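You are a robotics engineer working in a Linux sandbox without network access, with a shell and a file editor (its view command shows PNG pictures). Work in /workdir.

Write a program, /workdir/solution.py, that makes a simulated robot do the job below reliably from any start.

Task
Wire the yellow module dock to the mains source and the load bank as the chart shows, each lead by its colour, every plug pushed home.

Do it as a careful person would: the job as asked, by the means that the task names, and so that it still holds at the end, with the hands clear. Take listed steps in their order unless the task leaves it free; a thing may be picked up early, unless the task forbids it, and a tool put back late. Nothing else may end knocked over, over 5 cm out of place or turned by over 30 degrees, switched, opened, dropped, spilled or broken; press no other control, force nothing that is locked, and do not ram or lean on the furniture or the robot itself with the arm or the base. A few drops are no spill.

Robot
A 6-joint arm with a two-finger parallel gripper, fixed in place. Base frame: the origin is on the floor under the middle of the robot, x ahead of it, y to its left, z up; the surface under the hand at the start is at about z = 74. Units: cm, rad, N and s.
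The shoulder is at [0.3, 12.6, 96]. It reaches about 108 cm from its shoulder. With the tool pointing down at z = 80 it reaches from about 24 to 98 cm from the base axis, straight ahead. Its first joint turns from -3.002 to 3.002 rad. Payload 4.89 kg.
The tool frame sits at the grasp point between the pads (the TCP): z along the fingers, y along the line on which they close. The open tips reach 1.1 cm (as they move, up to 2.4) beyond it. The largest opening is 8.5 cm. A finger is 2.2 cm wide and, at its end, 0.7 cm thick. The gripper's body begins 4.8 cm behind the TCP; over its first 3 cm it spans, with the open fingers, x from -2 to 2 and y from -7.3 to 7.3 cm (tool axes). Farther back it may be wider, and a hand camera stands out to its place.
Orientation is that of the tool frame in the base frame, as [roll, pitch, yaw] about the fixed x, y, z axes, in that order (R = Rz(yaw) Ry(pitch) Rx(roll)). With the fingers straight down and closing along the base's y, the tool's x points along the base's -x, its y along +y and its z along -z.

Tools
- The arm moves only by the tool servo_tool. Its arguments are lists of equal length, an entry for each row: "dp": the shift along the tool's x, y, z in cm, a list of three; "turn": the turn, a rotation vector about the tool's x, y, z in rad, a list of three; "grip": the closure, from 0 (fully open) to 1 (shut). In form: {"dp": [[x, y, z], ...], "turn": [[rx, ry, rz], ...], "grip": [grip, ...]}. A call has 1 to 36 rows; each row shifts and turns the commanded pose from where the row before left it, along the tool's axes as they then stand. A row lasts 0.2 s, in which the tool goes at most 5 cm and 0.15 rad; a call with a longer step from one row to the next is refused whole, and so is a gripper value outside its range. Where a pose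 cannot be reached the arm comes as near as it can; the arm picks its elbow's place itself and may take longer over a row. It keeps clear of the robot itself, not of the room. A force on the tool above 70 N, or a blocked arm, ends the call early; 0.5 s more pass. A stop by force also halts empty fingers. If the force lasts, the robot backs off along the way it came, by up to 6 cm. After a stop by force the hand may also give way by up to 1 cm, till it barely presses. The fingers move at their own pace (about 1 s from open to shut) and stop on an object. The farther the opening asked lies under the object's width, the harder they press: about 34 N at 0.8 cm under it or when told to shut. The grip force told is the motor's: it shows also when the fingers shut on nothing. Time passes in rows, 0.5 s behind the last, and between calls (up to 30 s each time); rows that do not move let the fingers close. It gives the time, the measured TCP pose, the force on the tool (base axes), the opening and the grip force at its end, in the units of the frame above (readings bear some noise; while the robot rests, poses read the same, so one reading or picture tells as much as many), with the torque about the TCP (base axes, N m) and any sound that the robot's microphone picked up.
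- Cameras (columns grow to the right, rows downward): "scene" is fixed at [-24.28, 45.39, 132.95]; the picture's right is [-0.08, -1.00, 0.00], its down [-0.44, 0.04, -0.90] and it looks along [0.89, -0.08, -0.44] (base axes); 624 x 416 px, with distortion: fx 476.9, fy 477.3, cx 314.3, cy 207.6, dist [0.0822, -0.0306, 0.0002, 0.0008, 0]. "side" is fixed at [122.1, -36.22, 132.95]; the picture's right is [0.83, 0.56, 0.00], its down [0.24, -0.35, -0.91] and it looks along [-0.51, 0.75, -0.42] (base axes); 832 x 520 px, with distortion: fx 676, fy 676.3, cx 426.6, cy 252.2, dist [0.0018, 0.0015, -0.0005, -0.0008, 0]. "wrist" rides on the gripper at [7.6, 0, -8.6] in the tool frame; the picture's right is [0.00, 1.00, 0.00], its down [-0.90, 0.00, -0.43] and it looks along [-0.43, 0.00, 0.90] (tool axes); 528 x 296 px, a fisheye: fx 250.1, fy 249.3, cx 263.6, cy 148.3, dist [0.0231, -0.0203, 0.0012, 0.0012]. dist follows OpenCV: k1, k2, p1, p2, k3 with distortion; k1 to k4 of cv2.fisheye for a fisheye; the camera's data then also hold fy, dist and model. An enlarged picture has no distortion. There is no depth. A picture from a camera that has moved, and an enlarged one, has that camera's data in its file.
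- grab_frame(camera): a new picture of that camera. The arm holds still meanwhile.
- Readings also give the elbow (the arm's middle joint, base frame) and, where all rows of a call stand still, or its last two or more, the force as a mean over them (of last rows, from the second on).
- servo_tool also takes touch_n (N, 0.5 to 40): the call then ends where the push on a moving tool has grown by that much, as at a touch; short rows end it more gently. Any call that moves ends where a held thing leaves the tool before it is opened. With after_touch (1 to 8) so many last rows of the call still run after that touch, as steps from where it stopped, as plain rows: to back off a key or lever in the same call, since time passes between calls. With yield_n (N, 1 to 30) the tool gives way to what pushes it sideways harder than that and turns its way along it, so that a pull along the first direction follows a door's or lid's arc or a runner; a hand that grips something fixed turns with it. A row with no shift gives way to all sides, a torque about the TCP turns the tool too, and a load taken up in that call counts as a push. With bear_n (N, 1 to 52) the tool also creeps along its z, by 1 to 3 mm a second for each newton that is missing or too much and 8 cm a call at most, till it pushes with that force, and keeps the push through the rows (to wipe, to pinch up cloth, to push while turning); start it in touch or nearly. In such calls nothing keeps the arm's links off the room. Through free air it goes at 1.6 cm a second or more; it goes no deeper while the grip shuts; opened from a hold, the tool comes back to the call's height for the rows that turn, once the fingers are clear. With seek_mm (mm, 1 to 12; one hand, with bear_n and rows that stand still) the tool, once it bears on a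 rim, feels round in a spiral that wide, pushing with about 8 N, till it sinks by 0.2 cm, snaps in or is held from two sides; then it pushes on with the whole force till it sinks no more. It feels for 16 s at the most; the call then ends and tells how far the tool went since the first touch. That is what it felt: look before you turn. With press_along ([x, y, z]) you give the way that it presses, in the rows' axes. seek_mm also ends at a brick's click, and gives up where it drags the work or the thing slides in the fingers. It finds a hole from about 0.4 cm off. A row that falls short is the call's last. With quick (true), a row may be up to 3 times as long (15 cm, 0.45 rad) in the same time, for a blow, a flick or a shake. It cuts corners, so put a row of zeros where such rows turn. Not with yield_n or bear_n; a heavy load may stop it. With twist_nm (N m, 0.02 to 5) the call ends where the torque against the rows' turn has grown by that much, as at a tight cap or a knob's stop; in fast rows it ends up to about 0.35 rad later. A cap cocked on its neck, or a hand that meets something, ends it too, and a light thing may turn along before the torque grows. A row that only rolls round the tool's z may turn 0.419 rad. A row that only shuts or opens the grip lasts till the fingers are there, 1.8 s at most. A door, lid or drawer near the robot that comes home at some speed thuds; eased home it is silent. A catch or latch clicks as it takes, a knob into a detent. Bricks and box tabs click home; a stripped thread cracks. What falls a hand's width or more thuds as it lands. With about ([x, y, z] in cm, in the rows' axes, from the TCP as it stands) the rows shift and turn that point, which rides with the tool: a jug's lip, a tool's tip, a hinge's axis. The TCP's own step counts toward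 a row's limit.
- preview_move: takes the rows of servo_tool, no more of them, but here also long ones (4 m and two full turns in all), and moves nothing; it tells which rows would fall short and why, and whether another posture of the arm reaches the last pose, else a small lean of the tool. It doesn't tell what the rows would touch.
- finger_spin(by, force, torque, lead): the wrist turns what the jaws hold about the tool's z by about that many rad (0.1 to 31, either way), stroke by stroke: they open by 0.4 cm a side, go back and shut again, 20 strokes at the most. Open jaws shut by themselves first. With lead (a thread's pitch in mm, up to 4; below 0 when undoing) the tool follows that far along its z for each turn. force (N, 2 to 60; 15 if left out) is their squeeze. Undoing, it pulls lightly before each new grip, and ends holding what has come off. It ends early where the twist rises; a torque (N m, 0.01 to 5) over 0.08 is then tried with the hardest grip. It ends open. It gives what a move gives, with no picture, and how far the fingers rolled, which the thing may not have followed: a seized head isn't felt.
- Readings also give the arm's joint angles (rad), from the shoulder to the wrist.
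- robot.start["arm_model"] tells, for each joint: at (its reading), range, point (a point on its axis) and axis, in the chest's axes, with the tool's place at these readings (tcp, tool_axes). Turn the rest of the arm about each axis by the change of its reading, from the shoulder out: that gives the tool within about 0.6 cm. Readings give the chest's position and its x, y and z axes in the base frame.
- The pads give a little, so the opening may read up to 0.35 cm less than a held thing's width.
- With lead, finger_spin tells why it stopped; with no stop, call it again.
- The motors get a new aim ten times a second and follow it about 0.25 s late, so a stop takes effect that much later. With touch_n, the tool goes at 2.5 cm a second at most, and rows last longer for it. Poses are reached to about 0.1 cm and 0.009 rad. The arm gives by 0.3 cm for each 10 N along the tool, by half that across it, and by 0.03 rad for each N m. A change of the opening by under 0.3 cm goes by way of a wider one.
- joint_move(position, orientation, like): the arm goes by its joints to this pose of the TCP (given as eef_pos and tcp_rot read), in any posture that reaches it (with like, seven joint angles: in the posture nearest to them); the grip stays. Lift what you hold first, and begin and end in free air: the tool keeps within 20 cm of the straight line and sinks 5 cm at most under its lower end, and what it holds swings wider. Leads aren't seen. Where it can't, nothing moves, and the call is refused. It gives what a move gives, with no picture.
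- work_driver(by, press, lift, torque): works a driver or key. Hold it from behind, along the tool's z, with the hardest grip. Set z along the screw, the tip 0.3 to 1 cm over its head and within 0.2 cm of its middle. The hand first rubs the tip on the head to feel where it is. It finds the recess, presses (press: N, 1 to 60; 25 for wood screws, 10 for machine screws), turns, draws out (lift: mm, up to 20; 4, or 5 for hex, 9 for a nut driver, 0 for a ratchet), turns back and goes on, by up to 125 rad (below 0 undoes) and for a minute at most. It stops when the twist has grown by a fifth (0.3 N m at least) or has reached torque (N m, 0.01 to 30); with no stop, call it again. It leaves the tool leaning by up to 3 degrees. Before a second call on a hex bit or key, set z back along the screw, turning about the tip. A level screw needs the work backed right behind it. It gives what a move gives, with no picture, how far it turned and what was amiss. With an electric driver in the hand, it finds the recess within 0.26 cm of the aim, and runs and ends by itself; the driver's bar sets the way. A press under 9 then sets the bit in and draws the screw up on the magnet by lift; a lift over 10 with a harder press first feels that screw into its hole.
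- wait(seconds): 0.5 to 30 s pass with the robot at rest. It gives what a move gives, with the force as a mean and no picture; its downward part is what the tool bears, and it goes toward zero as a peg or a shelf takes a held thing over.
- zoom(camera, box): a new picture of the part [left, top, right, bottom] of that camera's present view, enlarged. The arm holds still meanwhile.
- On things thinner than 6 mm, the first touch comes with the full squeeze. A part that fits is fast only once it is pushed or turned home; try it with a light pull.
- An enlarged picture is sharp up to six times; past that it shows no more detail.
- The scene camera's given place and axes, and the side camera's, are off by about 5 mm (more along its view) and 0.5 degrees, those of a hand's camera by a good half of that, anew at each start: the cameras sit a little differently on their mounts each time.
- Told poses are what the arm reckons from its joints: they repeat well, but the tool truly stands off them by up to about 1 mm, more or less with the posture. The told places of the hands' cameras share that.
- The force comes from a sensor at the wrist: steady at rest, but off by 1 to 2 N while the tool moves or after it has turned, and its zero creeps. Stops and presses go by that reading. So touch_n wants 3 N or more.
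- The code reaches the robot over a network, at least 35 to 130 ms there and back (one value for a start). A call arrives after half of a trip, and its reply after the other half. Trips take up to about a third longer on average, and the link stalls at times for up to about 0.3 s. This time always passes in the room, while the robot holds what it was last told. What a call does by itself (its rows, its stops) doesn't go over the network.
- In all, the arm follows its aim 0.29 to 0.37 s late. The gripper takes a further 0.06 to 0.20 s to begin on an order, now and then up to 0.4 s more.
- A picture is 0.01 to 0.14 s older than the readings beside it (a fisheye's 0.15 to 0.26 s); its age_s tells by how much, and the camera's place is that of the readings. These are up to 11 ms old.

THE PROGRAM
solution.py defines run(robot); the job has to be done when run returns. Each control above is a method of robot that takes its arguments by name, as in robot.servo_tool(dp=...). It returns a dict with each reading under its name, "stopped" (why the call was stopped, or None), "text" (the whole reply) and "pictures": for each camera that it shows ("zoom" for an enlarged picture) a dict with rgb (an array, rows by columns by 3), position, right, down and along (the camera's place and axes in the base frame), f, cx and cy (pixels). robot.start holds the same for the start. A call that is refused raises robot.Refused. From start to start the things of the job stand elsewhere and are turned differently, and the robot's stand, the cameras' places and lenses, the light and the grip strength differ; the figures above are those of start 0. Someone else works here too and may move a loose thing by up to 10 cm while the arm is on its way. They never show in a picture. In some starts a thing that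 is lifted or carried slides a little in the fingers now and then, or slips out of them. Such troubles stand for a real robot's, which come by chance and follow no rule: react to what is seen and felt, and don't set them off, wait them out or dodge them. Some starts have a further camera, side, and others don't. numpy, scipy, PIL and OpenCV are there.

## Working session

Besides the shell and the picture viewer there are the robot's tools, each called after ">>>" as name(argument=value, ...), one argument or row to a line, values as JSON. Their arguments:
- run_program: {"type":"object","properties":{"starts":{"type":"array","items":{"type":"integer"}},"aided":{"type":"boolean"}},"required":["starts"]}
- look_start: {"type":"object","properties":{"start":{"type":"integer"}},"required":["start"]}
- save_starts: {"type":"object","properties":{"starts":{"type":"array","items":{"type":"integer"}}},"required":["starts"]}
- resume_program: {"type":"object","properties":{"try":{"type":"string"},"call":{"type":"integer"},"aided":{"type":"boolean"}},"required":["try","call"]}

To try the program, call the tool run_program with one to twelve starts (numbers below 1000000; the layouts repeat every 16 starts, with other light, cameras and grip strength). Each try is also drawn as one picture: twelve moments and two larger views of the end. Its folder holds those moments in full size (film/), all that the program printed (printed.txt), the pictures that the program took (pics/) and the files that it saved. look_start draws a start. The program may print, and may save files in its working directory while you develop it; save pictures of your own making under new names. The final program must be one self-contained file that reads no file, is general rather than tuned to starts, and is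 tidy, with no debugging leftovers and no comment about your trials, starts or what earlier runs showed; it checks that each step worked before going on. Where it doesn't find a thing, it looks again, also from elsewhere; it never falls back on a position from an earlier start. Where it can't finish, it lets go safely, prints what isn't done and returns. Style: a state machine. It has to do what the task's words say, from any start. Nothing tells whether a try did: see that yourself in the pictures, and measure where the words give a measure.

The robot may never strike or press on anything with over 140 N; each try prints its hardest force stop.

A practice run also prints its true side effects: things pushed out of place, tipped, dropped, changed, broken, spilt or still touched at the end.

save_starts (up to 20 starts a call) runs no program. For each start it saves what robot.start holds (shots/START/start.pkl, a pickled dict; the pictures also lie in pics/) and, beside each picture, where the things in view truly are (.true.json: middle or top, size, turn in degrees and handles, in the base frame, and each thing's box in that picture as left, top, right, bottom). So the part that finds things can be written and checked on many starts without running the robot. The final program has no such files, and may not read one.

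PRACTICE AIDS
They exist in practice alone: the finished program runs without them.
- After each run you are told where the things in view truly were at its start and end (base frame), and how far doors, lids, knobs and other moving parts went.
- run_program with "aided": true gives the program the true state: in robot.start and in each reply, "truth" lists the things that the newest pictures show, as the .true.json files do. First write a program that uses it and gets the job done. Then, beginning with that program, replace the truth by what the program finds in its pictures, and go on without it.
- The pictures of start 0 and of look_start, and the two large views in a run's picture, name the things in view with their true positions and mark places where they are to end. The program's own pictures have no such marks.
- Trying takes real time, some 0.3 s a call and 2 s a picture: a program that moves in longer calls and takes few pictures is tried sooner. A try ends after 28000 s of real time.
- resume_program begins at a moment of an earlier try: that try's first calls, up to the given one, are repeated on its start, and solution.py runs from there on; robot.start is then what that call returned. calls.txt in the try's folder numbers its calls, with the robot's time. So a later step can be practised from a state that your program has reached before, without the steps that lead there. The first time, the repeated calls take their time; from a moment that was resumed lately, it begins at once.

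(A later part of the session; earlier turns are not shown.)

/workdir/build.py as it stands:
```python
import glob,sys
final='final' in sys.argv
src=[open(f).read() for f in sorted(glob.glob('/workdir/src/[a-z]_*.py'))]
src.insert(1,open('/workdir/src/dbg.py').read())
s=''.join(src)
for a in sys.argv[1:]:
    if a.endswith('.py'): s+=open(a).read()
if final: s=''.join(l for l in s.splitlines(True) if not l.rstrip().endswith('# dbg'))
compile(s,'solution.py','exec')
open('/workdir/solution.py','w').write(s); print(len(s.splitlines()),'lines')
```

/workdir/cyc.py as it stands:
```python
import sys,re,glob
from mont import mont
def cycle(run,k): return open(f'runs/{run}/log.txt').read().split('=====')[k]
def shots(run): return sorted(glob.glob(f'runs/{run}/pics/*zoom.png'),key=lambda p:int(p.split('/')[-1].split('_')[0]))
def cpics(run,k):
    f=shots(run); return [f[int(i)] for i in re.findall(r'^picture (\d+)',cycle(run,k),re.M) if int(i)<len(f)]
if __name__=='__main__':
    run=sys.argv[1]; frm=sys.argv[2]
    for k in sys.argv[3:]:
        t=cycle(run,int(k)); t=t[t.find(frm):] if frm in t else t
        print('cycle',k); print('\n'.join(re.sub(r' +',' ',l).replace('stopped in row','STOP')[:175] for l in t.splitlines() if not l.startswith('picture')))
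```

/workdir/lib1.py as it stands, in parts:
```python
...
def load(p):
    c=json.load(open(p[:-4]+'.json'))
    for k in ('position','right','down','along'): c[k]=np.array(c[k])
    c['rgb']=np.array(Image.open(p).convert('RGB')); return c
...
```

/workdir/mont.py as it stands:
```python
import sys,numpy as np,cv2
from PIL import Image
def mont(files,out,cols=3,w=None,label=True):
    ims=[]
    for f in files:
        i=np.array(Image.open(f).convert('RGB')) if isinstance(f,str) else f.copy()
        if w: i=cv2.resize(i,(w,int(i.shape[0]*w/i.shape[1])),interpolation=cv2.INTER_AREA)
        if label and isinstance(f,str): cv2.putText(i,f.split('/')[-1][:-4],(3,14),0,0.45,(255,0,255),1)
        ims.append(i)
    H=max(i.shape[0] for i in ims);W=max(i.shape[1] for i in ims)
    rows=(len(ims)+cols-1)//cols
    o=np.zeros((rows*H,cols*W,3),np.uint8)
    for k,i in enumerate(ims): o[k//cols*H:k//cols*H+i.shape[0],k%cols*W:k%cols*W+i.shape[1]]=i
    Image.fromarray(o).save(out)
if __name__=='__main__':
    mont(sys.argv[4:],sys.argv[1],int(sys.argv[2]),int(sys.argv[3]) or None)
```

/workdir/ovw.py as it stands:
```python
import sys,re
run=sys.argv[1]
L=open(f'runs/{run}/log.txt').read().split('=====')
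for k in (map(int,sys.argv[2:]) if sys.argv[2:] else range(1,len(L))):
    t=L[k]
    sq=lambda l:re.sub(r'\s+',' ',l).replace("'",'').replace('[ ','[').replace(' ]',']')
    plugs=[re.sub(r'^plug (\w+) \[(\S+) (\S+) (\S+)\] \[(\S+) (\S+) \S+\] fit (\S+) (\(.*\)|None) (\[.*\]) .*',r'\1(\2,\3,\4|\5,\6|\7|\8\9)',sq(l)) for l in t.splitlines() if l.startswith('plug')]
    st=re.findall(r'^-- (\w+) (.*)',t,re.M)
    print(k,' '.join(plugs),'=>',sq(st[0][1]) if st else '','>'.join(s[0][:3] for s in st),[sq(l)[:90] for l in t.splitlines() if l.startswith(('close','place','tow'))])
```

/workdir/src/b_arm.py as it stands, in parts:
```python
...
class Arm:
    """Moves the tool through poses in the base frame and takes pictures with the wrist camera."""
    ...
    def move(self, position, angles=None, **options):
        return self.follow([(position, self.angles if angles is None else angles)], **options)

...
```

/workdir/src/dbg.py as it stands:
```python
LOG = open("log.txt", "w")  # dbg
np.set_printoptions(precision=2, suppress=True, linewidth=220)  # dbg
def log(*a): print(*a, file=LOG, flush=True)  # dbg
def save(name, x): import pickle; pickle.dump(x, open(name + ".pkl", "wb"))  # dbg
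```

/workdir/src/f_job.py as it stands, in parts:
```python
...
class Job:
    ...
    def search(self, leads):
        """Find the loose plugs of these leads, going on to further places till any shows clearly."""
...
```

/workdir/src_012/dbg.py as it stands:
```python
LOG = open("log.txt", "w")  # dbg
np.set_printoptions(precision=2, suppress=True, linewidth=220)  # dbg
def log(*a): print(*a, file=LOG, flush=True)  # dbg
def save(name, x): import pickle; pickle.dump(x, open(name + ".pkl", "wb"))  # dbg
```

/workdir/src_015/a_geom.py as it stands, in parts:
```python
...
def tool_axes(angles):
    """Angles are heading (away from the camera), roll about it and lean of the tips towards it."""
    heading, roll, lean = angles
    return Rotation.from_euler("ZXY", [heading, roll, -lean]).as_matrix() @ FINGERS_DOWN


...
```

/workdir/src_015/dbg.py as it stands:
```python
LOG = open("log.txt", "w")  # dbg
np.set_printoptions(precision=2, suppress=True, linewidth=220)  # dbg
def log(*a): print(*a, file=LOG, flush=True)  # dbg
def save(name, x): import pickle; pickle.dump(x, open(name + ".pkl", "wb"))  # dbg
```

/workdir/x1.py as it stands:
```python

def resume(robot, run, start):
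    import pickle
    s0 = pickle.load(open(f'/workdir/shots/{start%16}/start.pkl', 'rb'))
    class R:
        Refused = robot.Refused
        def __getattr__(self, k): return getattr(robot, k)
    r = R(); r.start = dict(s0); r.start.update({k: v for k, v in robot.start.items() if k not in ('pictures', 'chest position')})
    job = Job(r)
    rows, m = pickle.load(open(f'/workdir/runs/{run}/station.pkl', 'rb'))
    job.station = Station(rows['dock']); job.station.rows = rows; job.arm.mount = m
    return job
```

```bash
cd /workdir; cat x2.py; sed -E 's/ +/ /g' runs/016_start7/log.txt | cut -c1-170; echo; sed -E 's/ +/ /g' runs/017_start11/log.txt | cut -c1-170
```

```text
TAB = {529.6: ('015_start7', 7, {('source', 'U'): 'yellow', ('dock', 'U'): 'yellow', ('source', 'V'): 'green', ('source', 'W'): 'red', ('dock', 'V'): 'green', ('load', '+'): 'brown', ('load', '-'): 'blue', ('dock', '+'): 'brown'}, 10), 358.0: ('015_start22', 22, {('source', 'U'): 'yellow', ('source', 'W'): 'red', ('source', 'V'): 'green'}, 6), 332.5: ('015_start11', 11, {('source', 'W'): 'red', ('source', 'U'): 'yellow'}, 6), 593.2: ('015_start11', 11, {('source', 'W'): 'red', ('source', 'U'): 'yellow', ('dock', 'W'): 'red'}, 6)}
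def run(robot):
    name, start, fitted, upto = TAB[min(TAB, key=lambda t: abs(t - robot.start["time_s"]))]
    job = resume(robot, name, start)
    job.fitted = dict(fitted); job.arm.wary = True
    save("station", (job.station.rows, job.arm.mount))
    choose = job.on_choose
    job.on_survey = lambda: State.CHOOSE
    job.on_choose = lambda: State.FINISH if len(job.fitted) >= upto and upto < 10 else choose()
    job.run()
-- SURVEY None None
===== CHOOSE None None
-- CHECK None None
move 534.9 [ 71.21 35.81 105. ] [0.78 0. 0.17] err [-0.03 -0.01 -0.07] F [-0.17 -0.21 0.05] w 2.97 
move 537.8 [90.92 20.38 97.55] [ 0.79 -0.03 0.05] err [-0.02 0.03 0.03] F [-0.07 -0.45 0. ] w 2.97 
picture 0
move 540.1 [86.17 15.03 99. ] [0.79 0. 0.42] err [ 0.09 -0. 0.06] F [-0.2 -0.05 0.46] w 2.97 
picture 1
move 542.8 [88.41 25.83 98.27] [ 0.79 -0.35 -0.1 ] err [-0.04 -0.04 0.03] F [-1.48 -0.49 -0.24] w 2.97 
picture 2
check ('load', '-') proud -0.00 fit 1.00
check ('load', '+') proud -0.00 fit 1.00
move 545.9 [ 70.6 43.71 102.85] [ 0.79 -0.35 -0.1 ] err [-0.01 -0.06 -0.11] F [-1.17 -0.11 -0.64] w 2.97 
picture 3
move 548.6 [ 68.36 32.91 103.58] [0.79 0. 0.42] err [-0.07 0.11 0.03] F [-0.13 0.31 0.44] w 2.97 
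picture 4
move 551.1 [ 77.36 33.25 103.23] [0.79 0.35 0.05] err [-0. -0.07 -0.05] F [ 0.36 -0.22 0.54] w 2.97 
picture 5
check ('dock', '+') proud -0.00 fit 1.00
move 553.7 [ 67.74 46.54 102.85] [ 0.79 0.35 -0.1 ] err [ 0.01 0.02 -0. ] F [ 0.52 -0.08 0.36] w 2.97 
picture 6
move 556.4 [ 56.97 44.21 103.58] [0.79 0. 0.42] err [ 0.02 -0. -0.01] F [-0.02 -0.16 0.34] w 2.97 
picture 7
move 559.1 [ 59.2 55.01 102.85] [ 0.79 -0.35 -0.1 ] err [ 0.01 -0.01 0.02] F [-1.22 -0.56 -0.03] w 2.97 
picture 8
check ('dock', 'U') proud -0.00 fit 0.94
check ('dock', 'V') proud -0.00 fit 1.00
move 562.2 [42.32 71.94 98.31] [ 0.79 -0.35 -0.1 ] err [ 0.04 -0.05 -0.05] F [-1.33 -0.32 -0.23] w 2.97 
picture 9
move 564.9 [40.09 61.14 99.04] [0.79 0. 0.42] err [0.02 0.03 0.08] F [0.12 0.01 0.37] w 2.97 
picture 10
move 567.6 [50.87 63.47 98.31] [ 0.79 0.35 -0.1 ] err [ 0.01 -0.01 -0.04] F [ 0.75 -0.56 0.44] w 2.97 
picture 11
check ('source', 'U') proud -0.00 fit 1.00
check ('source', 'V') proud -0.00 fit 1.00
check ('source', 'W') proud -0.00 fit 1.00
move 571.3 [ 55.37 29.25 110. ] [0.79 0. 0. ] err [-0.03 -0.04 -0.14] F [ 0.16 -0.7 0.17] w 8.5 

-- SURVEY None None
===== CHOOSE None None
-- CHECK None None
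move 595.0 [ 62.41 40.87 105.02] [ 0.59 -0.03 0.58] err [ 0.04 0.2 -23.33] F [ 1.8 7.1 -2.9] w 2.4 stopped in row 1: the force on the tool changed by
move 598.9 [64.05 47.38 79.11] [ 0.59 -0.05 0.57] err [-0.13 -0.2 0.28] F [-0.54 -0.08 0. ] w 2.4 
move 604.8 [54.89 50.39 84.02] [0.79 0.9 0. ] err [0.07 0.03 0.05] F [ 0.81 -0.81 0.63] w 2.4 
move 614.2 [ 54.96 50.42 105.02] [0.79 0.9 0. ] err [ 0.08 -0.06 -0.02] F [-0.25 -0.14 0.18] w 2.4 
move 617.9 [ 65.34 56.36 102.87] [ 0.79 -0.35 -0.1 ] err [-0.09 0.02 -0.05] F [-1.91 1.48 -0.38] w 2.4 
picture 0
move 620.6 [ 63.06 45.57 103.6 ] [0.79 0. 0.42] err [0.05 0.05 0.11] F [-1.37 1.23 -0.85] w 2.4 
picture 1
move 623.1 [ 72.06 45.88 103.25] [0.79 0.35 0.05] err [ 0. -0.03 -0.04] F [-1.61 0.83 -0.18] w 2.4 
picture 2
check ('dock', 'W') proud 0.09 fit 1.00
move 626.6 [51.11 70.65 98.3 ] [ 0.79 0.35 -0.1 ] err [-0.07 0.01 0.02] F [-1.06 0.97 -0.3 ] w 2.4 
picture 3
move 629.3 [40.32 68.37 99.03] [0.79 0. 0.42] err [0.06 0. 0.02] F [-0.8 0.74 -0.56] w 2.4 
picture 4
move 631.7 [41.51 76.75 98.27] [ 0.79 -0.3 0.05] err [-0.03 -0.03 -0.01] F [-2.02 1.15 -0.34] w 2.4 
picture 5
check ('source', 'U') proud 0.07 fit 0.73
check ('source', 'W') proud 0.05 fit 0.77
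move 635.8 [ 55.57 36.45 110.02] [0.79 0. 0. ] err [ 0.02 0.05 -0.06] F [-1.39 1.13 -0.62] w 8.53 
```

```bash
cd /workdir && sed -i 's/^    return job/    job.station.times_seen = lambda row: 2\n    return job/' x1.py && python3 build.py x1.py x2.py
```

```text
1581 lines
```

>>> resume_program(
  try="015_start7",
  call=296,
)

```text
start 7: the program ran to its end; ended at 1408 s after 440 calls; force stops 0; side effects: none; picture: runs/018_start7/film.png
truly, at the start (base frame, cm): yellow power lead middle [51.4, 55.7, 74.3]; yellow test plug middle [60.2, 42.6, 74.7], turned -155.0 degrees; yellow test plug middle [64.1, 44.4, 74.7], turned -158.0 degrees; green power lead middle [36.3, 47.7, 74.3]; green test plug middle [44.4, 33.0, 74.7], turned -144.0 degrees; green test plug middle [47.9, 35.6, 74.7], turned -144.0 degrees; red power lead middle [46.3, 43.8, 74.3]; red test plug middle [55.5, 29.5, 74.7], turned -132.0 degrees; red test plug middle [58.3, 32.8, 74.7], turned 49.0 degrees; brown power lead middle [77.9, 13.7, 74.6]; brown test plug middle [72.2, 29.2, 74.7], turned -159.0 degrees; brown test plug middle [76.8, 30.7, 74.7], turned -168.0 degrees; blue power lead middle [79.8, 12.5, 74.5]; blue test plug middle [63.3, 15.7, 74.7], turned -113.0 degrees; blue test plug middle [64.7, 19.9, 74.7], turned -110.0 degrees
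truly, at the end (base frame, cm): yellow power lead middle [42.2, 52.1, 80.0]; yellow test plug middle [40.9, 69.9, 81.8], turned -41.0 degrees; yellow test plug middle [59.8, 51.1, 86.4], turned -45.0 degrees; green power lead middle [46.3, 47.5, 80.8]; green test plug middle [63.7, 47.2, 86.4], turned 143.0 degrees; green test plug middle [44.8, 66.0, 81.8], turned -45.0 degrees; red power lead middle [50.6, 42.1, 81.2]; red test plug middle [67.6, 43.3, 86.4], turned 135.0 degrees; red test plug middle [48.7, 62.1, 81.8], turned 135.0 degrees; brown power lead middle [74.6, 19.6, 79.5]; brown test plug middle [73.1, 37.7, 86.4], turned 135.0 degrees; brown test plug middle [92.9, 18.0, 81.8], turned 134.0 degrees; blue power lead middle [72.7, 21.4, 79.5]; blue test plug middle [77.0, 33.9, 86.4], turned 133.0 degrees; blue test plug middle [89.0, 21.9, 81.8], turned 134.0 degrees
All ten plugs are home.
```

>>> resume_program(
  try="015_start22",
  call=158,
)

```text
start 22: the program ran to its end; ended at 801 s after 231 calls; force stops 0; side effects: none; picture: runs/019_start22/film.png
truly, at the start (base frame, cm): yellow power lead middle [45.5, 49.6, 74.3]; yellow test plug middle [54.7, 35.3, 74.7], turned -132.0 degrees; yellow test plug middle [57.5, 38.5, 74.7], turned 51.0 degrees; green power lead middle [33.2, 41.1, 74.4]; green test plug middle [43.3, 27.2, 74.7], turned -137.0 degrees; green test plug middle [45.9, 30.8, 74.7], turned -137.0 degrees; red power lead middle [28.3, 50.5, 74.5]; red test plug middle [42.0, 41.3, 74.7], turned 62.0 degrees; red test plug middle [44.3, 44.5, 74.7], turned 64.0 degrees; brown power lead middle [79.2, 20.4, 74.3]; brown test plug middle [64.4, 28.2, 74.7], turned -125.0 degrees; brown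 test plug middle [66.8, 31.7, 74.7], turned -126.0 degrees; blue power lead middle [66.9, 12.0, 74.3]; blue test plug middle [51.7, 19.2, 74.7], turned 57.0 degrees; blue test plug middle [54.0, 22.8, 74.7], turned 58.0 degrees
truly, at the end (base frame, cm): yellow power lead middle [27.8, 49.3, 77.0]; yellow test plug middle [23.8, 35.7, 62.8], turned -20.0 degrees; yellow test plug middle [33.9, 69.9, 81.8], turned -46.0 degrees; green power lead middle [38.0, 45.9, 79.4]; green test plug middle [56.6, 47.1, 86.4], turned -44.0 degrees; green test plug middle [37.8, 66.0, 81.8], turned -47.0 degrees; red power lead middle [40.3, 44.3, 79.9]; red test plug middle [60.5, 43.3, 86.4], turned 135.0 degrees; red test plug middle [41.6, 62.2, 81.8], turned -46.0 degrees; brown power lead middle [76.7, 13.6, 76.0]; brown test plug middle [85.8, 18.0, 81.8], turned 133.0 degrees; brown test plug middle [66.5, 32.1, 74.8], turned 27.0 degrees; blue power lead middle [66.9, 12.0, 74.3]; blue test plug middle [51.7, 19.2, 74.7], turned 57.0 degrees; blue test plug middle [54.0, 22.8, 74.7], turned 58.0 degrees
Not done: the yellow plug is not in dock U; the brown plug is not in dock +; the blue plug is not in load -; the blue plug is not in dock -.
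```

>>> resume_program(
  try="015_start11",
  call=155,
)

```text
start 11: the program ran to its end; ended at 680 s after 145 calls; force stops 0; side effects: none; picture: runs/020_start11/film.png
truly, at the start (base frame, cm): yellow power lead middle [51.0, 63.5, 74.4]; yellow test plug middle [61.4, 51.1, 74.7], turned -144.0 degrees; yellow test plug middle [64.8, 53.7, 74.7], turned -144.0 degrees; green power lead middle [37.1, 43.2, 74.2]; green test plug middle [50.7, 33.2, 74.7], turned -119.0 degrees; green test plug middle [52.7, 37.0, 74.7], turned -119.0 degrees; red power lead middle [51.7, 55.2, 74.3]; red test plug middle [57.8, 39.5, 74.7], turned -153.0 degrees; red test plug middle [61.6, 41.5, 74.7], turned 29.0 degrees; brown power lead middle [84.9, 26.4, 74.3]; brown test plug middle [72.4, 34.8, 74.7], turned -108.0 degrees; brown test plug middle [73.7, 38.9, 74.7], turned -109.0 degrees; blue power lead middle [83.1, 15.1, 74.3]; blue test plug middle [67.9, 22.3, 74.7], turned 57.0 degrees; blue test plug middle [70.3, 25.9, 74.7], turned 58.0 degrees
truly, at the end (base frame, cm): yellow power lead middle [43.2, 66.4, 83.0]; yellow test plug middle [40.9, 77.0, 81.8], turned -45.0 degrees; yellow test plug middle [59.8, 58.1, 86.4], turned -45.0 degrees; green power lead middle [44.4, 53.6, 80.0]; green test plug middle [63.7, 54.2, 86.4], turned -45.0 degrees; green test plug middle [44.8, 73.1, 81.8], turned -44.0 degrees; red power lead middle [49.1, 51.3, 81.2]; red test plug middle [67.6, 50.3, 86.4], turned 139.0 degrees; red test plug middle [48.7, 69.2, 81.8], turned -45.0 degrees; brown power lead middle [84.9, 26.4, 74.3]; brown test plug middle [72.4, 34.8, 74.7], turned -108.0 degrees; brown test plug middle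 [73.7, 38.9, 74.7], turned -109.0 degrees; blue power lead middle [83.1, 15.1, 74.3]; blue test plug middle [67.9, 22.3, 74.7], turned 57.0 degrees; blue test plug middle [70.3, 25.9, 74.7], turned 58.0 degrees
Not done: the brown plug is not in load +; the brown plug is not in dock +; the blue plug is not in load -; the blue plug is not in dock -.
```

```bash
cd /workdir; for r in 018_start7 019_start22 020_start11; do echo "# $r"; python3 ovw.py $r | cut -c1-330; done
```

```text
# 018_start7
1  => red None TRA>GRA>HAU ['tow [-14.75 -28.95 2.62] [1.23 0. -0.] o2.2 t0.00 c-2.08']
2  => red None TRA>GRA>HAU ['tow [-14.54 -29.58 2.72] [1.32 0. 0.45] o2.2 t0.00 c-1.55']
3  => red None TRA>GRA>HAU ['tow [-30.85 -28.68 2.48] [1.07 0. -0.] o2.2 t0.00 c-2.12']
4  => red None TRA>GRA>HAU ['tow [-39.31 -28.71 2.62] [1.77 0. -0.15] o2.2 t0.00 c-1.84']
5  => red None TRA>GRA>HAU ['tow [-38.25 -29.29 2.69] [1.95 0. 0.6] o2.2 t0.00 c-1.65']
6 red(-40.05,-28.15,0.97|0.69,-0.71|1.00|(0.1, firm)[]) => red (dock, W) INS>GRA>CAR>ENT>PUS ['close [-40.11 -28.1 0.98] [0.69 -0.71 -0.13] fit 1.00 firm [-1.58 0. 0.07] o3.2 t0.00 c0.1']
7  => blue (dock, W) TRA>GRA>HAU ['tow [8.05 -28.78 3.53] [-0. 0. -0.] o2.2 t0.00 c-2.45']
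8  => blue (dock, W) TRA>GRA>HAU ['tow [11.1 -28.75 3.85] [0.66 0. -0.] o2.2 t0.00 c-2.27']
9 blue(23.2,-25.56,0.68|0.99,-0.12|1.00|(0.02, firm)[]) => blue (dock, -) INS>GRA>CAR>ENT>PUS ['close [23.12 -25.59 0.8] [0.99 -0.12 0.] fit 1.00 firm [-0.9 0. 0.1] o3.2 t0.00 c0.06 ']
10  => blue (dock, -) CHE []
# 019_start22
1  => yellow None TRA>GRA>HAU ['tow [-24.36 -29.02 3.02] [0.54 0. -0.] o2.2 t0.00 c-2.04']
2 yellow(-20.03,-23.79,0.97|0.98,0.17|0.92|(0.02, firm)[]) red(-14.72,-12.21,0.72|1.,0.07|0.99|(0.0, firm)[yellow, green]) green(0.79,-23.71,0.68|1.,-0.05|1.00|(0.0, firm)[]) => red (dock, W) INS>GRA>CAR>ENT>PUS ['close [-14.71 -12.19 0.73] [1. 0.07 0.01] fit 1.00 firm [-0.72 0. 0.21] o3.2 t0.00 c0.00 ']
3 yellow(-17.14,-26.2,0.69|0.94,0.34|0.97|(0.02, firm)[]) green(0.9,-23.57,0.71|0.99,-0.13|1.00|(0.0, firm)[]) => green (dock, V) INS>GRA>CAR>ENT>PUS ['close [0.92 -23.62 0.79] [0.99 -0.13 0.01] fit 1.00 firm [-0.91 0. 0.21] o3.2 t0.00 c0.00 ']
4  => yellow (dock, V) TRA>GRA ['tow [-24.06 -28.81 6.17] [1.12 0. -0.] o2.2 t0.00 c-0.43']
5 yellow(-20.82,-38.34,1.72|0.14,-0.76|0.50|(0.21, firm)[]) => yellow (dock, U) INS []
6 yellow(-30.64,-18.37,1.08|-0.9,-0.39|0.53|(0.02, firm)[]) => yellow (dock, U) INS []
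7 brown(12.5,-9.52,0.76|-0.98,-0.18|0.97|(0.0, firm)[blue]) brown(11.75,-5.29,0.77|-0.98,-0.18|0.96|(1.41, firm)[blue]) blue(9.9,-24.82,0.72|-0.98,-0.21|1.00|(0.0, firm)[]) blue(8.98,-20.63,0.72|-0.98,-0.21|1.00|(0.0, firm)[]) => brown (load, +) INS>GRA>CAR>ENT>PUS ['close [12.48 -9.52 0.84] [-0.98 -0.18 0.] fit 0.98 firm [2.53 
8  =>   []
# 020_start11
1 yellow(-6.77,2.58,0.83|-0.86,-0.5|0.67|None[red, green]) red(-1.25,-18.71,0.7|0.96,-0.27|1.00|(0.37, firm)[green]) green(-1.34,-25.79,0.73|0.96,0.28|1.00|(0.0, firm)[]) green(-2.54,-21.65,0.73|0.96,0.29|1.00|(0.0, firm)[]) => yellow (dock, U) INS>GRA>SET ['close [-6.56 2.73 0.82] [-0.86 -0.51 -0.02] fit 0.61 cable [0.28 0. 0.6
2 yellow(-6.79,-7.,0.68|0.88,0.48|1.00|(0.02, firm)[red, green]) red(-1.25,-18.71,0.71|0.96,-0.27|1.00|(0.37, firm)[green]) green(-1.35,-25.8,0.77|0.96,0.28|1.00|(0.0, firm)[]) green(-2.55,-21.65,0.77|0.96,0.29|1.00|(0.0, firm)[]) => yellow (dock, U) INS>GRA>CAR>ENT>PUS ['close [-6.78 -6.97 0.77] [0.88 0.48 0.01] fit 1.00 firm [
3 red(-1.28,-18.74,0.71|0.96,-0.27|1.00|(0.6, firm)[green]) green(-1.37,-25.81,0.74|0.96,0.28|1.00|(0.0, firm)[]) green(-2.56,-21.67,0.75|0.96,0.29|1.00|(0.0, firm)[]) => red (dock, W) INS>GRA>CAR>ENT>PUS ['close [-1.28 -18.7 0.74] [0.96 -0.27 0.01] fit 1.00 firm [-1.06 0. 0.31] o2.3 t0.00 c0.83 ']
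4 green(-1.35,-25.79,0.77|0.96,0.28|1.00|(0.0, firm)[]) green(-2.56,-21.67,0.74|0.96,0.28|1.00|(0.0, firm)[]) => green (source, V) INS>GRA>CAR>ENT>PUS ['close [-2.59 -21.69 0.76] [0.96 0.28 0.01] fit 1.00 firm [-0.5 0. 0.21] o3.2 t0.00 c0.00 ']
5 green(-1.39,-26.39,0.8|1.,0.02|1.00|(0.0, firm)[]) => green (dock, V) INS>GRA>CAR>ENT>PUS ['close [-1.41 -26.38 0.72] [1. 0.01 0.01] fit 1.00 firm [-0.77 -0. 0.21] o3.2 t0.00 c0.00 ']
6  =>   []
```

```bash
cd /workdir && python3 - <<'E'
from cyc import *
run='018_start7'
f=[cpics(run,k)[10] for k in (1,2,3,4,5)]+[cpics(run,6)[-5]]+[cpics(run,k)[10] for k in (7,8)]+[cpics(run,9)[4]]
mont(f,'pics/m.png',3,480)
E
python3 cyc.py 018_start7 "HAUL" 1 2 3 7 8| cut -c1-150;  python3 cyc.py 019_start22 "GRASP" 4| cut -c1-150
```

```text
cycle 1
HAUL red None
move 599.3 [ 43.51 38.2 100. ] [1.23 0.01 0.01] err [ -4.78 -4.75 -23.29] F [-0.6 1. 3.2] w 0.38 STOP 1: the force on the tool changed by
move 600.8 [38.73 33.45 76.71] [2.69 0. 0. ] err [-0.17 0.02 -0.02] F [-1.9 -0.7 0.8] w 0.38 STOP 4: the force on the tool changed by
move 601.8 [34.99 46.65 78. ] [2.69 0. 0. ] err [ 3.59 -13.07 -1.25] F [-1.6 0.4 2.5] w 0.38 STOP 1: the force on the tool changed by
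move 603.4 [38.58 33.58 76.75] [ 1.43 0.01 -0.01] err [-0.03 0.01 -0.07] F [-0.44 0.04 0.61] w 2.42 
move 610.9 [38.75 33.64 92.68] [ 1.43 0.01 -0.01] err [-0.03 -0.07 -0.01] F [ 0.13 -0.03 -0.49] w 2.42 
cycle 2
HAUL red None
move 683.4 [ 43.65 38.06 100. ] [ 1.32 -0. 0.45] err [ -5.1 -5.16 -23.06] F [-0.1 1. 3.1] w 0.38 STOP 1: the force on the tool changed by
move 688.5 [38.55 32.9 76.94] [2.79 0. 0. ] err [-0.03 -0.01 -0.04] F [-2.83 -0.94 -0.33] w 0.38 
move 694.4 [35.13 46.51 78. ] [2.79 0. 0. ] err [ 0.36 -1.69 -0.07] F [0.2 0.2 0.6] w 0.38 STOP 4: the force on the tool changed by
move 696.0 [35.49 44.82 77.93] [ 2.79 0. -0. ] err [-0.01 -0.01 0. ] F [-0.45 0.06 0.52] w 2.42 
move 703.5 [35.49 44.71 93.93] [ 2.79 0. -0. ] err [-0.08 -0.03 -0.06] F [ 0.23 -0.02 -0.39] w 2.42 
cycle 3
HAUL red None
move 777.7 [ 32.06 49.55 100. ] [ 1.07 0. -0.01] err [ -4.2 -4.22 -23.28] F [-0.5 -1.1 -0.2] w 0.45 STOP 1: the force on the tool changed by
move 783.3 [27.86 45.33 76.72] [2.89 0. 0. ] err [-0.06 -0.03 0.06] F [-2.2 -0.07 0.79] w 0.45 
move 789.4 [23.54 58. 78. ] [2.89 0. 0. ] err [ 0.14 -0.67 -0.17] F [ 0.4 -0.6 0.3] w 0.45 STOP 5: the force on the tool changed by
move 791.0 [23.68 57.33 77.83] [2.89 0.01 0. ] err [ 0. -0.01 0.01] F [ 0.29 -0.05 0.07] w 2.31 
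move 798.5 [23.75 57.39 93.84] [2.89 0.01 0. ] err [-0.01 -0.05 0.05] F [ 0.01 -0.01 -0.06] w 2.31 
cycle 7
HAUL blue ('dock', 'W')
move 1157.4 [ 59.7 22.15 100. ] [-0. 0. -0.] err [-0.04 0.04 -0.03] F [ 0.18 -0.22 -0.59] w 0.38 snap 
move 1161.2 [59.66 22.19 99.97] [-1.11 0. 0. ] err [ 0.01 0.06 -0.03] F [ 1.31 -0.64 -1.33] w 0.38 snap 
move 1172.3 [68.22 13.7 78. ] [-1.11 0. 0. ] err [ 0.07 -0.06 0.08] F [-0.75 0.15 1.03] w 0.38 snap 
move 1173.9 [68.29 13.64 78.08] [-1.11 -0. -0. ] err [-0.01 0.01 0. ] F [-0.14 -0.12 0.73] w 2.42 snap 
move 1181.4 [68.25 13.76 94.08] [-1.11 -0. -0. ] err [-0.06 -0.07 0. ] F [-0.49 -0.18 -0.96] w 2.42 snap 
cycle 8
HAUL blue ('dock', 'W')
move 1265.3 [ 61.84 20.02 100. ] [ 0.66 0. -0. ] err [-0.07 -0.02 -0.04] F [ 0.11 -0.17 -0.82] w 0.38 snapthud 
move 1271.1 [61.77 20. 99.96] [-1.21 0. 0. ] err [0.02 0.04 0.02] F [ 1.62 -0.65 -1.07] w 0.38 snapthud 
move 1282.2 [70.36 11.57 78. ] [-1.21 0. 0. ] err [ 0.04 -0.03 0.06] F [-0.56 -0.09 0.69] w 0.38 snapthud 
move 1283.8 [70.4 11.54 78.06] [-1.21 -0. 0. ] err [0. 0. 0.01] F [-0.43 -0.25 0.29] w 2.42 snapthud 
move 1291.2 [70.4 11.57 94.07] [-1.21 -0. 0. ] err [-0.05 -0.04 -0.06] F [ 0.06 -0.01 -0.26] w 2.42 snapthud 
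cycle 4
GRASP yellow ('dock', 'V')
move 621.9 [ 25.01 40.11 100.24] [ 1.12 0. -0. ] err [ -5.12 -13.72 1.61] F [-0.6 1.5 0.1] w 2.11 snap 
wary
move 622.8 [25.01 40.11 88.24] [ 1.12 0. -0. ] err [ -5.12 -13.72 13.62] F [ 0. -0.1 0. ] w 2.11 snap 
move 624.1 [ 19.89 26.39 101.86] [ 0.79 -0.01 0.41] err [ 0. 0. -0.01] F [-0.06 -0.08 0.01] w 2.11 snap 
move 631.6 [ 15.37 21.95 116.54] [ 0.79 -0.01 0.41] err [-0.07 -0. -0.07] F [ 0.24 -0.15 -0.3 ] w 2.11 snap 
```

View /workdir/pics/m.png

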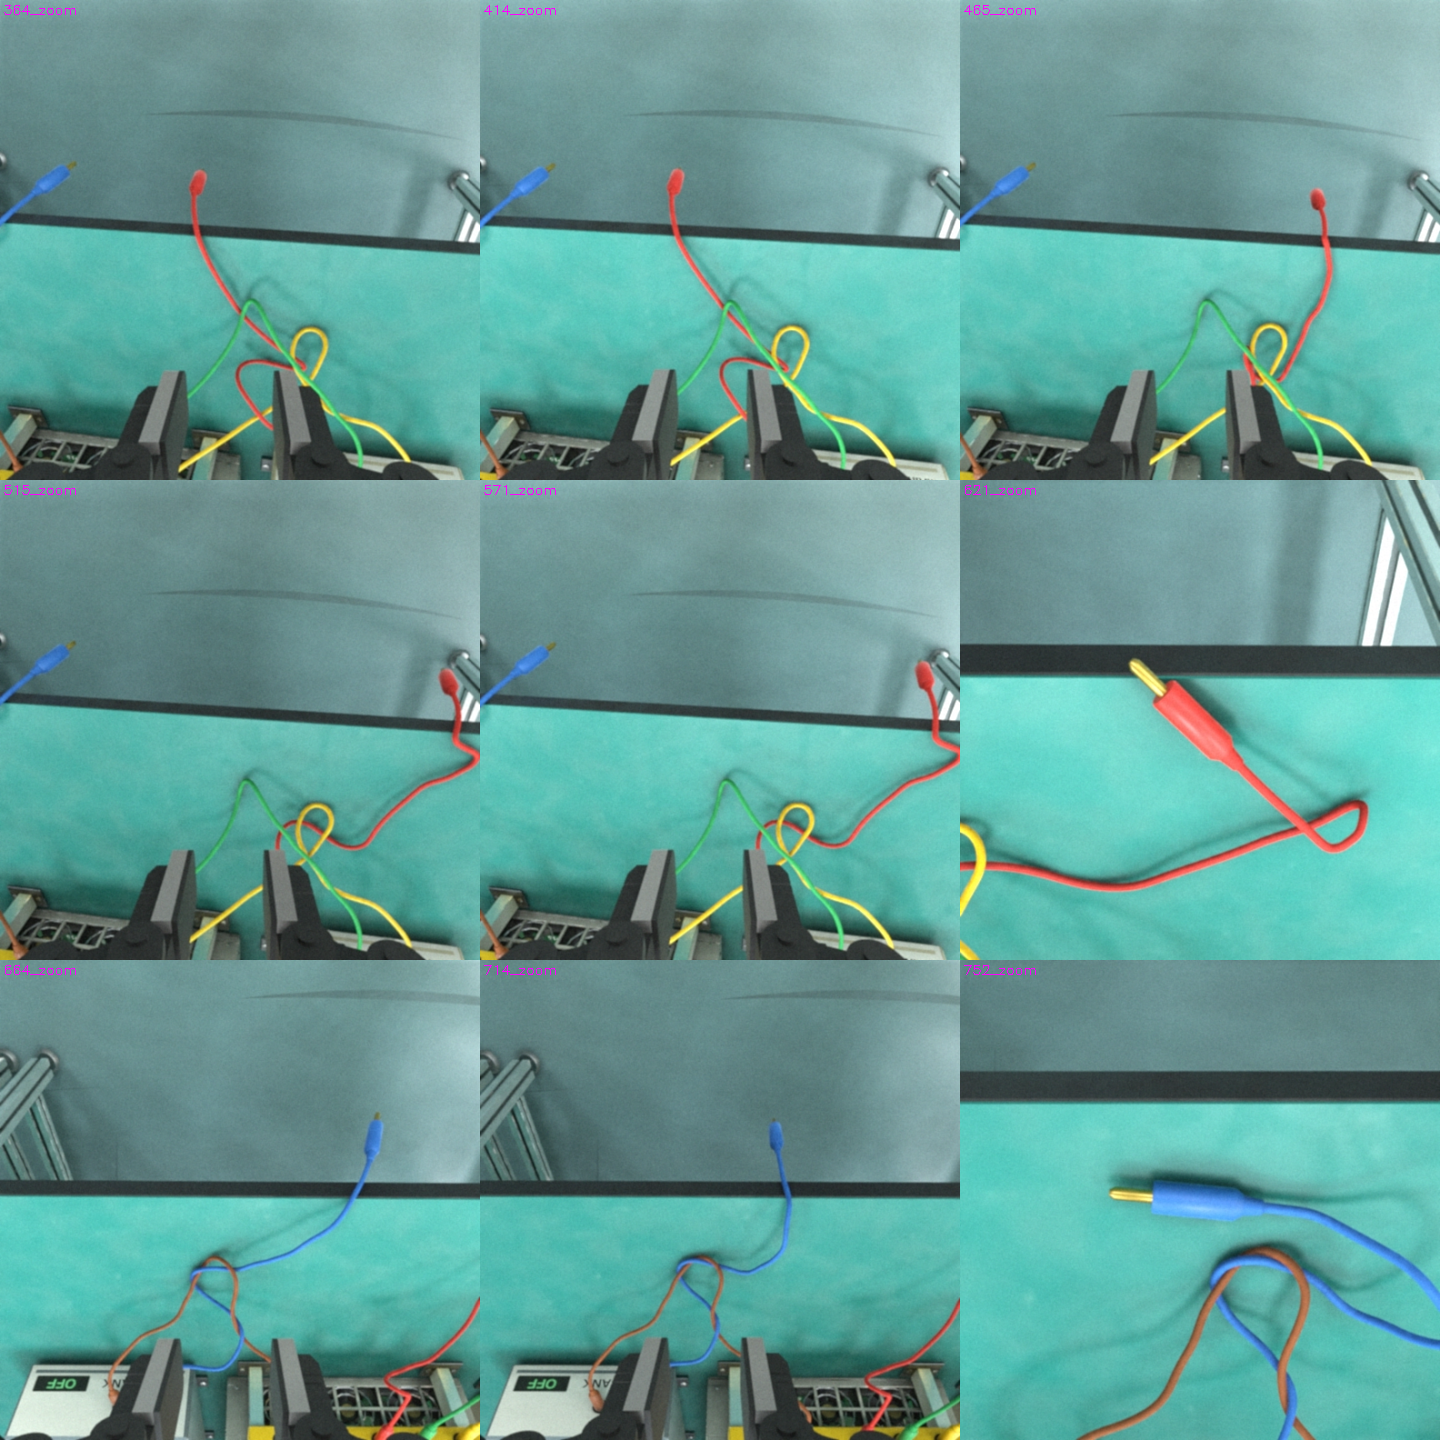

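```bash
cd /workdir && python3 cyc.py 019_start22 "xxx" 4 | cut -c1-150 | head -9; python3 cyc.py 019_start22 "xxx" 5 | cut -c1-150 | head -20; grep -h "^move" runs/01[2458]*/log.txt runs/019*/log.txt runs/020*/log.txt | python3 -c "
import sys,re,numpy as np
n=0
for l in sys.stdin:
    if 'stopped' in l: continue
    m=re.search(r'move (\S+) \[(.*?)\] \[(.*?)\] err \[(.*?)\]',l); e=np.array(m[4].split(),float)
    if np.linalg.norm(e)>1.5: print(re.sub(' +',' ',l)[:110]); n+=1
print(n)"
```

```text
cycle 4
 CHOOSE green ('dock', 'V')
move 576.7 [ 55.14 45.66 105.07] [ 0.79 -0. 0.16] err [-0.03 -0.08 0.01] F [0.28 0.24 0.43] w 2.92 snap 
move 579.2 [ 39.91 51.36 102.69] [ 0.79 -0.35 -0.1 ] err [-0.01 0.05 0.01] F [-0.02 -0.37 1.6 ] w 2.92 snap 
move 582.0 [ 36.38 33.01 101.84] [0.79 0. 0.42] err [-0.14 0.06 0.04] F [-0.34 0.83 0.09] w 2.92 snap 
move 584.8 [ 54.71 36.62 102.69] [ 0.79 0.35 -0.1 ] err [ 0.1 -0.06 -0.08] F [0.11 0.38 0.79] w 2.92 snap 
move 587.9 [ 39.83 51.43 102.69] [ 0.79 0.35 -0.1 ] err [-0.02 0.06 0.09] F [0.24 0.25 0.32] w 2.92 snap 
move 590.7 [ 21.5 47.83 101.84] [0.79 0. 0.42] err [ 0.02 -0.03 0.07] F [-0.04 0.96 0.26] w 2.92 snap 
move 593.5 [ 25.03 66.18 102.69] [ 0.79 -0.35 -0.1 ] err [-0.01 0. -0.01] F [-0.17 -0.23 1.71] w 2.92 snap 
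cycle 5
 CHOOSE yellow ('dock', 'V')
move 632.9 [ 15.3 21.95 116.47] [ 0.79 -0.01 0.41] err [0. 0. 0.] F [0.02 0. 0.03] w 2.11 snap 
move 634.0 [ 39.91 51.36 102.69] [ 0.79 -0.35 -0.1 ] err [-22.67 -27.05 12.74] F [-0.1 -0.4 0.3] w 2.11 snap 
move 635.3 [ 36.38 33.01 101.84] [0.79 0. 0.42] err [-16.92 -7.74 12.05] F [0.2 0.1 0.9] w 2.11 snap 
move 638.9 [ 54.71 36.62 102.69] [ 0.79 0.35 -0.1 ] err [ 0.07 -0.08 0.14] F [ 0.85 -1.31 0.79] w 2.11 snap 
move 641.8 [ 39.83 51.43 102.69] [ 0.79 0.35 -0.1 ] err [0.02 0.03 0.1 ] F [ 0.55 -0.89 0.61] w 2.11 snap 
move 644.6 [ 21.5 47.83 101.84] [0.79 0. 0.42] err [-0.01 0.09 0.03] F [ 0.31 -0.01 0.31] w 2.11 snap 
move 647.4 [ 25.03 66.18 102.69] [ 0.79 -0.35 -0.1 ] err [ 0.11 0.01 -0.02] F [-0.04 -1.69 1.67] w 2.11 snap 
move 651.7 [ 55.5 35.84 102.69] [ 0.79 -0.35 -0.1 ] err [-0.11 -0.05 0.26] F [ 0.61 -1.43 1.2 ] w 2.11 snap 
move 654.5 [ 51.97 17.49 101.84] [0.79 0. 0.42] err [-0.05 -0.04 -0.02] F [0.14 0.23 0.31] w 2.11 snap 
move 657.2 [ 70.3 21.09 102.69] [ 0.79 0.35 -0.1 ] err [-0.01 0.09 -0.02] F [ 0.4 -1.01 1.1 ] w 2.11 snap 
move 661.0 [ 37.76 29.51 102.69] [ 0.79 0.35 -0.1 ] err [-0.01 -0.03 -0. ] F [ 0.13 -1.13 0.46] w 2.11 snap 
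move 663.7 [ 19.42 25.9 101.84] [0.79 0. 0.42] err [ 0.01 -0. -0.04] F [ 0.31 -0.04 0.08] w 2.11 snap 
move 664.9 [ 22.95 44.25 102.69] [ 0.79 -0.35 -0.1 ] err [ -3.51 -18.05 -0.87] F [0.6 0. 0.1] w 2.11 snap 
move 666.8 [ 45.55 57.03 102.69] [ 0.79 -0.35 -0.1 ] err [-26.12 -30.84 -0.88] F [0.4 0. 0.1] w 2.11 snap 
move 668.0 [ 42.02 38.68 101.84] [0.79 0. 0.42] err [-22.39 -12.45 -0.03] F [-0.2 -0.1 0.1] w 2.11 snap 
move 669.2 [ 60.36 42.29 102.69] [ 0.79 0.35 -0.1 ] err [-40.39 -15.91 -0.87] F [-0.4 -0.4 0.3] w 2.11 snap 
plug yellow [-20.82 -38.34 1.72] [ 0.14 -0.76 0.64] fit 0.50 (0.21, 'firm') [] 18.7
-- INSPECT yellow ('dock', 'U')
move 318.5 [29.77 41. 98.67] [ 0.79 -0.35 -0.1 ] err [ -2.43 -12.39 -0.23] F [ 0.4 -0.2 -0.3] w 2.99 snap 

move 321.8 [32.02 37.27 96.2 ] [-1.23 0. 0.2 ] err [-4.71 -8.59 2.27] F [0. 0. 0.2] w 3.2 snap 

move 508.8 [ 84.25 17.76 110.03] [ 0.79 0. -0.44] err [ -0.11 -0.04 -17.06] F [-0.2 0. -0.2] w 2.46 snap 

move 509.7 [ 55.64 42.92 102.66] [ 0.79 -0.35 -0.1 ] err [ 28.34 -25.29 -8.68] F [ 0.5 -0.4 0.3] w 2.46 snap 

move 510.8 [ 52.13 24.56 101.81] [0.79 0. 0.42] err [31.73 -6.98 -6.87] F [ 0.2 -0.1 0. ] w 2.46 snap 

move 511.8 [ 70.46 28.19 102.66] [ 0.79 0.35 -0.1 ] err [ 13.24 -10.68 -6.75] F [0. 0. 0.1] w 2.46 snap 

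move 509.9 [ 19.42 25.9 101.84] [0.79 0. 0.42] err [1.91 9.95 0.47] F [0.2 0.9 0.5] w 2.92 snap 

move 511.2 [ 37.76 29.51 102.69] [ 0.79 0.35 -0.1 ] err [-15.78 6.09 -0.4 ] F [-0.4 0.7 0.5] w 2.92 snap 

move 865.1 [ 13.11 31.03 100.22] [ 0.79 -0.3 0.45] err [13.23 -0.38 2.67] F [0.8 0.3 0.1] w 2.96 snap 

move 908.0 [ 22.95 44.25 102.69] [ 0.79 -0.35 -0.1 ] err [ -3.53 -18.09 -0.74] F [1. 0.7 0.1] w 2.96 snap 

move 909.4 [ 45.55 57.03 102.69] [ 0.79 -0.35 -0.1 ] err [-26.13 -30.87 -0.75] F [1. 0.7 0.4] w 2.96 snap 

move 910.6 [ 42.02 38.68 101.84] [0.79 0. 0.42] err [-22.31 -12.39 0.12] F [ 0.3 0.6 -0.8] w 2.96 snap 

move 911.8 [ 60.36 42.29 102.69] [ 0.79 0.35 -0.1 ] err [-40.47 -15.9 -0.74] F [ 0.4 0.8 -0.8] w 2.96 snap 

move 913.0 [ 30.06 38.13 100.22] [ 0.79 -0.3 0.45] err [-10.17 -11.74 1.72] F [ 0.3 1. -0.6] w 2.96 snap 

move 941.3 [ 13.11 31.03 100.22] [ 0.79 -0.3 0.45] err [13.2 -0.42 2.72] F [ 1.1 -0.1 -0.2] w 2.96 snap 

move 334.8 [ 26.53 25.73 101.77] [0.79 0. 0.42] err [1.46 7.67 0.36] F [ 0.2 0.5 -0.4] w 2.97 snap 

move 694.0 [ 30.02 44.09 102.62] [ 0.79 -0.35 -0.1 ] err [ -3.05 -15.92 -0.74] F [ 0.4 -0.5 0. ] w 2.97 snap 

move 695.4 [ 52.59 56.91 102.62] [ 0.79 -0.35 -0.1 ] err [-25.32 -28.33 -0.77] F [-0.3 0. 0.6] w 2.97 snap 

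move 565.8 [ 26.53 25.73 101.77] [0.79 0. 0.42] err [1.43 7.63 0.33] F [-0.6 -0.4 0.4] w 2.97 

move 582.2 [ 27.94 27.15 101.77] [0.79 0. 0.42] err [1.08 6.06 0.37] F [-0.3 0. 0.4] w 2.97 

move 648.5 [ 26.53 25.73 101.77] [0.79 0. 0.42] err [1.38 7.73 0.34] F [-0.1 0.3 0.3] w 2.42 

move 665.6 [ 27.94 27.15 101.77] [0.79 0. 0.42] err [1.13 5.99 0.25] F [0.7 0.2 0.2] w 2.42 

move 742.8 [ 26.53 25.73 101.77] [0.79 0. 0.42] err [1.41 7.77 0.42] F [ 0.7 -0.3 -0.2] w 2.42 

move 760.0 [ 27.94 27.15 101.77] [0.79 0. 0.42] err [1.15 5.94 0.32] F [0.6 0. 0. ] w 2.42 

move 837.7 [ 26.53 25.73 101.77] [0.79 0. 0.42] err [1.43 7.68 0.38] F [ 0.8 -0.3 -0.2] w 2.31 

move 854.2 [ 27.94 27.15 101.77] [0.79 0. 0.42] err [1.14 5.91 0.26] F [0.9 0.1 0. ] w 2.31 

move 932.7 [ 26.53 25.73 101.77] [0.79 0. 0.42] err [1.48 7.71 0.29] F [ 0.6 -0.3 0.1] w 2.31 

move 949.3 [ 27.94 27.15 101.77] [0.79 0. 0.42] err [1.16 5.97 0.26] F [0.7 0.1 0.2] w 2.31 

move 379.0 [ 20.83 27.32 101.84] [0.79 0. 0.42] err [1.67 8.85 0.42] F [ 0.9 -0.4 0.6] w 2.41 

move 611.1 [ 22.95 44.25 102.69] [ 0.79 -0.35 -0.1 ] err [ -3.44 -18.13 -0.85] F [-0.4 0.8 0.5] w 2.92 snap 

move 612.9 [ 45.55 57.03 102.69] [ 0.79 -0.35 -0.1 ] err [-26.04 -30.91 -0.85] F [-0.2 0.9 0.5] w 2.92 snap 

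move 614.1 [ 42.02 38.68 101.84] [0.79 0. 0.42] err [-22.13 -12.3 0.01] F [-0.4 1.2 0.7] w 2.92 snap 

move 615.3 [ 60.36 42.29 102.69] [ 0.79 0.35 -0.1 ] err [-40.48 -15.92 -0.84] F [0.2 0.9 0.7] w 2.92 snap 

move 616.6 [ 24.36 45.67 102.69] [ 0.79 -0.35 -0.1 ] err [ -4.48 -19.3 -0.84] F [-0.3 1. 0.9] w 2.92 snap 

move 618.7 [ 39.17 30.93 102.69] [ 0.79 0.35 -0.1 ] err [-19.29 -4.56 -0.84] F [-0.4 0.8 0.7] w 2.92 snap 

move 621.9 [ 25.01 40.11 100.24] [ 1.12 0. -0. ] err [ -5.12 -13.72 1.61] F [-0.6 1.5 0.1] w 2.11 snap 

move 622.8 [25.01 40.11 88.24] [ 1.12 0. -0. ] err [ -5.12 -13.72 13.62] F [ 0. -0.1 0. ] w 2.11 snap 

move 634.0 [ 39.91 51.36 102.69] [ 0.79 -0.35 -0.1 ] err [-22.67 -27.05 12.74] F [-0.1 -0.4 0.3] w 2.11 snap 

move 635.3 [ 36.38 33.01 101.84] [0.79 0. 0.42] err [-16.92 -7.74 12.05] F [0.2 0.1 0.9] w 2.11 snap 

move 664.9 [ 22.95 44.25 102.69] [ 0.79 -0.35 -0.1 ] err [ -3.51 -18.05 -0.87] F [0.6 0. 0.1] w 2.11 snap 

move 666.8 [ 45.55 57.03 102.69] [ 0.79 -0.35 -0.1 ] err [-26.12 -30.84 -0.88] F [0.4 0. 0.1] w 2.11 snap 

move 668.0 [ 42.02 38.68 101.84] [0.79 0. 0.42] err [-22.39 -12.45 -0.03] F [-0.2 -0.1 0.1] w 2.11 snap 

move 669.2 [ 60.36 42.29 102.69] [ 0.79 0.35 -0.1 ] err [-40.39 -15.91 -0.87] F [-0.4 -0.4 0.3] w 2.11 snap 

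move 670.4 [16.63 39.49 99.74] [ 0.79 -0.35 -0.1 ] err [ 3.33 -13.11 2.08] F [-0.3 -0.7 0.1] w 2.11 snap 

44
```

```bash
cd /workdir && cat > x3.py <<'E'

def run(robot):
    class R:
        Refused = robot.Refused
        def __getattr__(self, k): return getattr(robot, k)
        def servo_tool(self, **k):
            r = robot.servo_tool(**k); self.last = r; return r
    r = R(); arm = Arm(r)
    print(robot.start["arm_model"]["range"], robot.start["joint angles"])
    def go(p, a):
        ok = arm.move(np.array(p, float), np.array(a, float))
        print(p, a, ok, arm.position, r.last["joint angles"], r.last["elbow"], "" if ok else r.last["text"][:420].replace("\n", " | "))
    go([39.83, 51.43, 102.69], [0.79, -0.35, -0.1])
    go([19.42, 25.9, 101.84], [0.79, 0, 0.42])
    go([37.76, 29.51, 102.69], [0.79, 0.35, -0.1])
    go([55, 29.51, 102.69], [0.79, 0.35, -0.1])
    go([37.76, 29.51, 102.69], [0.79, 0.35, -0.1])
    go([19.42, 25.9, 101.84], [0.79, 0, 0.42])
    go([22.95, 44.25, 102.69], [0.79, -0.35, -0.1])
    print(robot.preview_move(dp=[[-4, 4, 0]] * 3, turn=[[0, 0, 0]] * 3, grip=[0] * 3)["text"])
    try:
        x = robot.joint_move(position=[45, 45, 108], orientation=Rotation.from_matrix(tool_axes([0.79, 0, 0])).as_euler("xyz").tolist(), like=robot.start["joint angles"])
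        print(x["text"][:600])
    except robot.Refused as e:
        print("refused", e)
E
python3 build.py x3.py; python3 - <<'E'
import pickle
s=pickle.load(open('/workdir/shots/6/start.pkl','rb')); print({k:v for k,v in s.items() if k not in('pictures','text')})
E
```

```text
1582 lines
{'stopped': None, 'time_s': 0.0, 'eef_pos': [53.94, 17.43, 113.09], 'tcp_rot': [-3.141, 0.0, 3.142], 'force': [0.0, 0.0, 0.0], 'wrist_torque': [0.0, 0.0, 0.0], 'grip_width': 8.52, 'finger_force': 0.1, 'joint angles': [0.084, 0.002, 0.0, 1.6, 1.6, 1.571, 0.084], 'elbow': [6.0, 0.72, 138.49], 'chest position': [-0.01, -0.02, 96.01], 'chest axes': [[1.0, 0.0, 0.0], [0.0, 1.0, 0.0], [0.0, 0.0, 1.0]], 'arm_model': {'at': [0.08325, 0.00157, 0.0, 1.59977, 1.60099, 1.57149, 0.08343], 'range': [[-2.96706, 2.96706], [-1.65806, 1.95477], [0.0, 0.0], [0.03491, 2.86234], [-1.15192, 4.76475], [-2.96706, 2.96706], [-3.05433, 3.05433]], 'point': [[6.0, 0.0, 0.0], [4.85, 13.75, 0.0], [4.85, 13.75, 0.0], [6.01, 0.7, 42.5], [45.05, 3.96, 41.3], [44.0, 16.62, 41.3], [53.96, 17.44, 31.3]], 'axis': [[0.0, 0.0, 1.0], [-0.0832, 0.9965, 0.0], [0.0, 0.0, 0.0], [-0.0832, 0.9965, 0.0], [0.0832, -0.9965, 0.0], [-0.9965, -0.0832, 0.0004], [-0.0003, -0.0008, -1.0]], 'slides': [False, False, False, False, False, False, False], 'tcp': [53.95, 17.43, 17.09], 'tool_axes': [[-1.0, 0.0002, 0.0003], [0.0002, 1.0, -0.0008], [-0.0003, -0.0008, -1.0]]}}
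```

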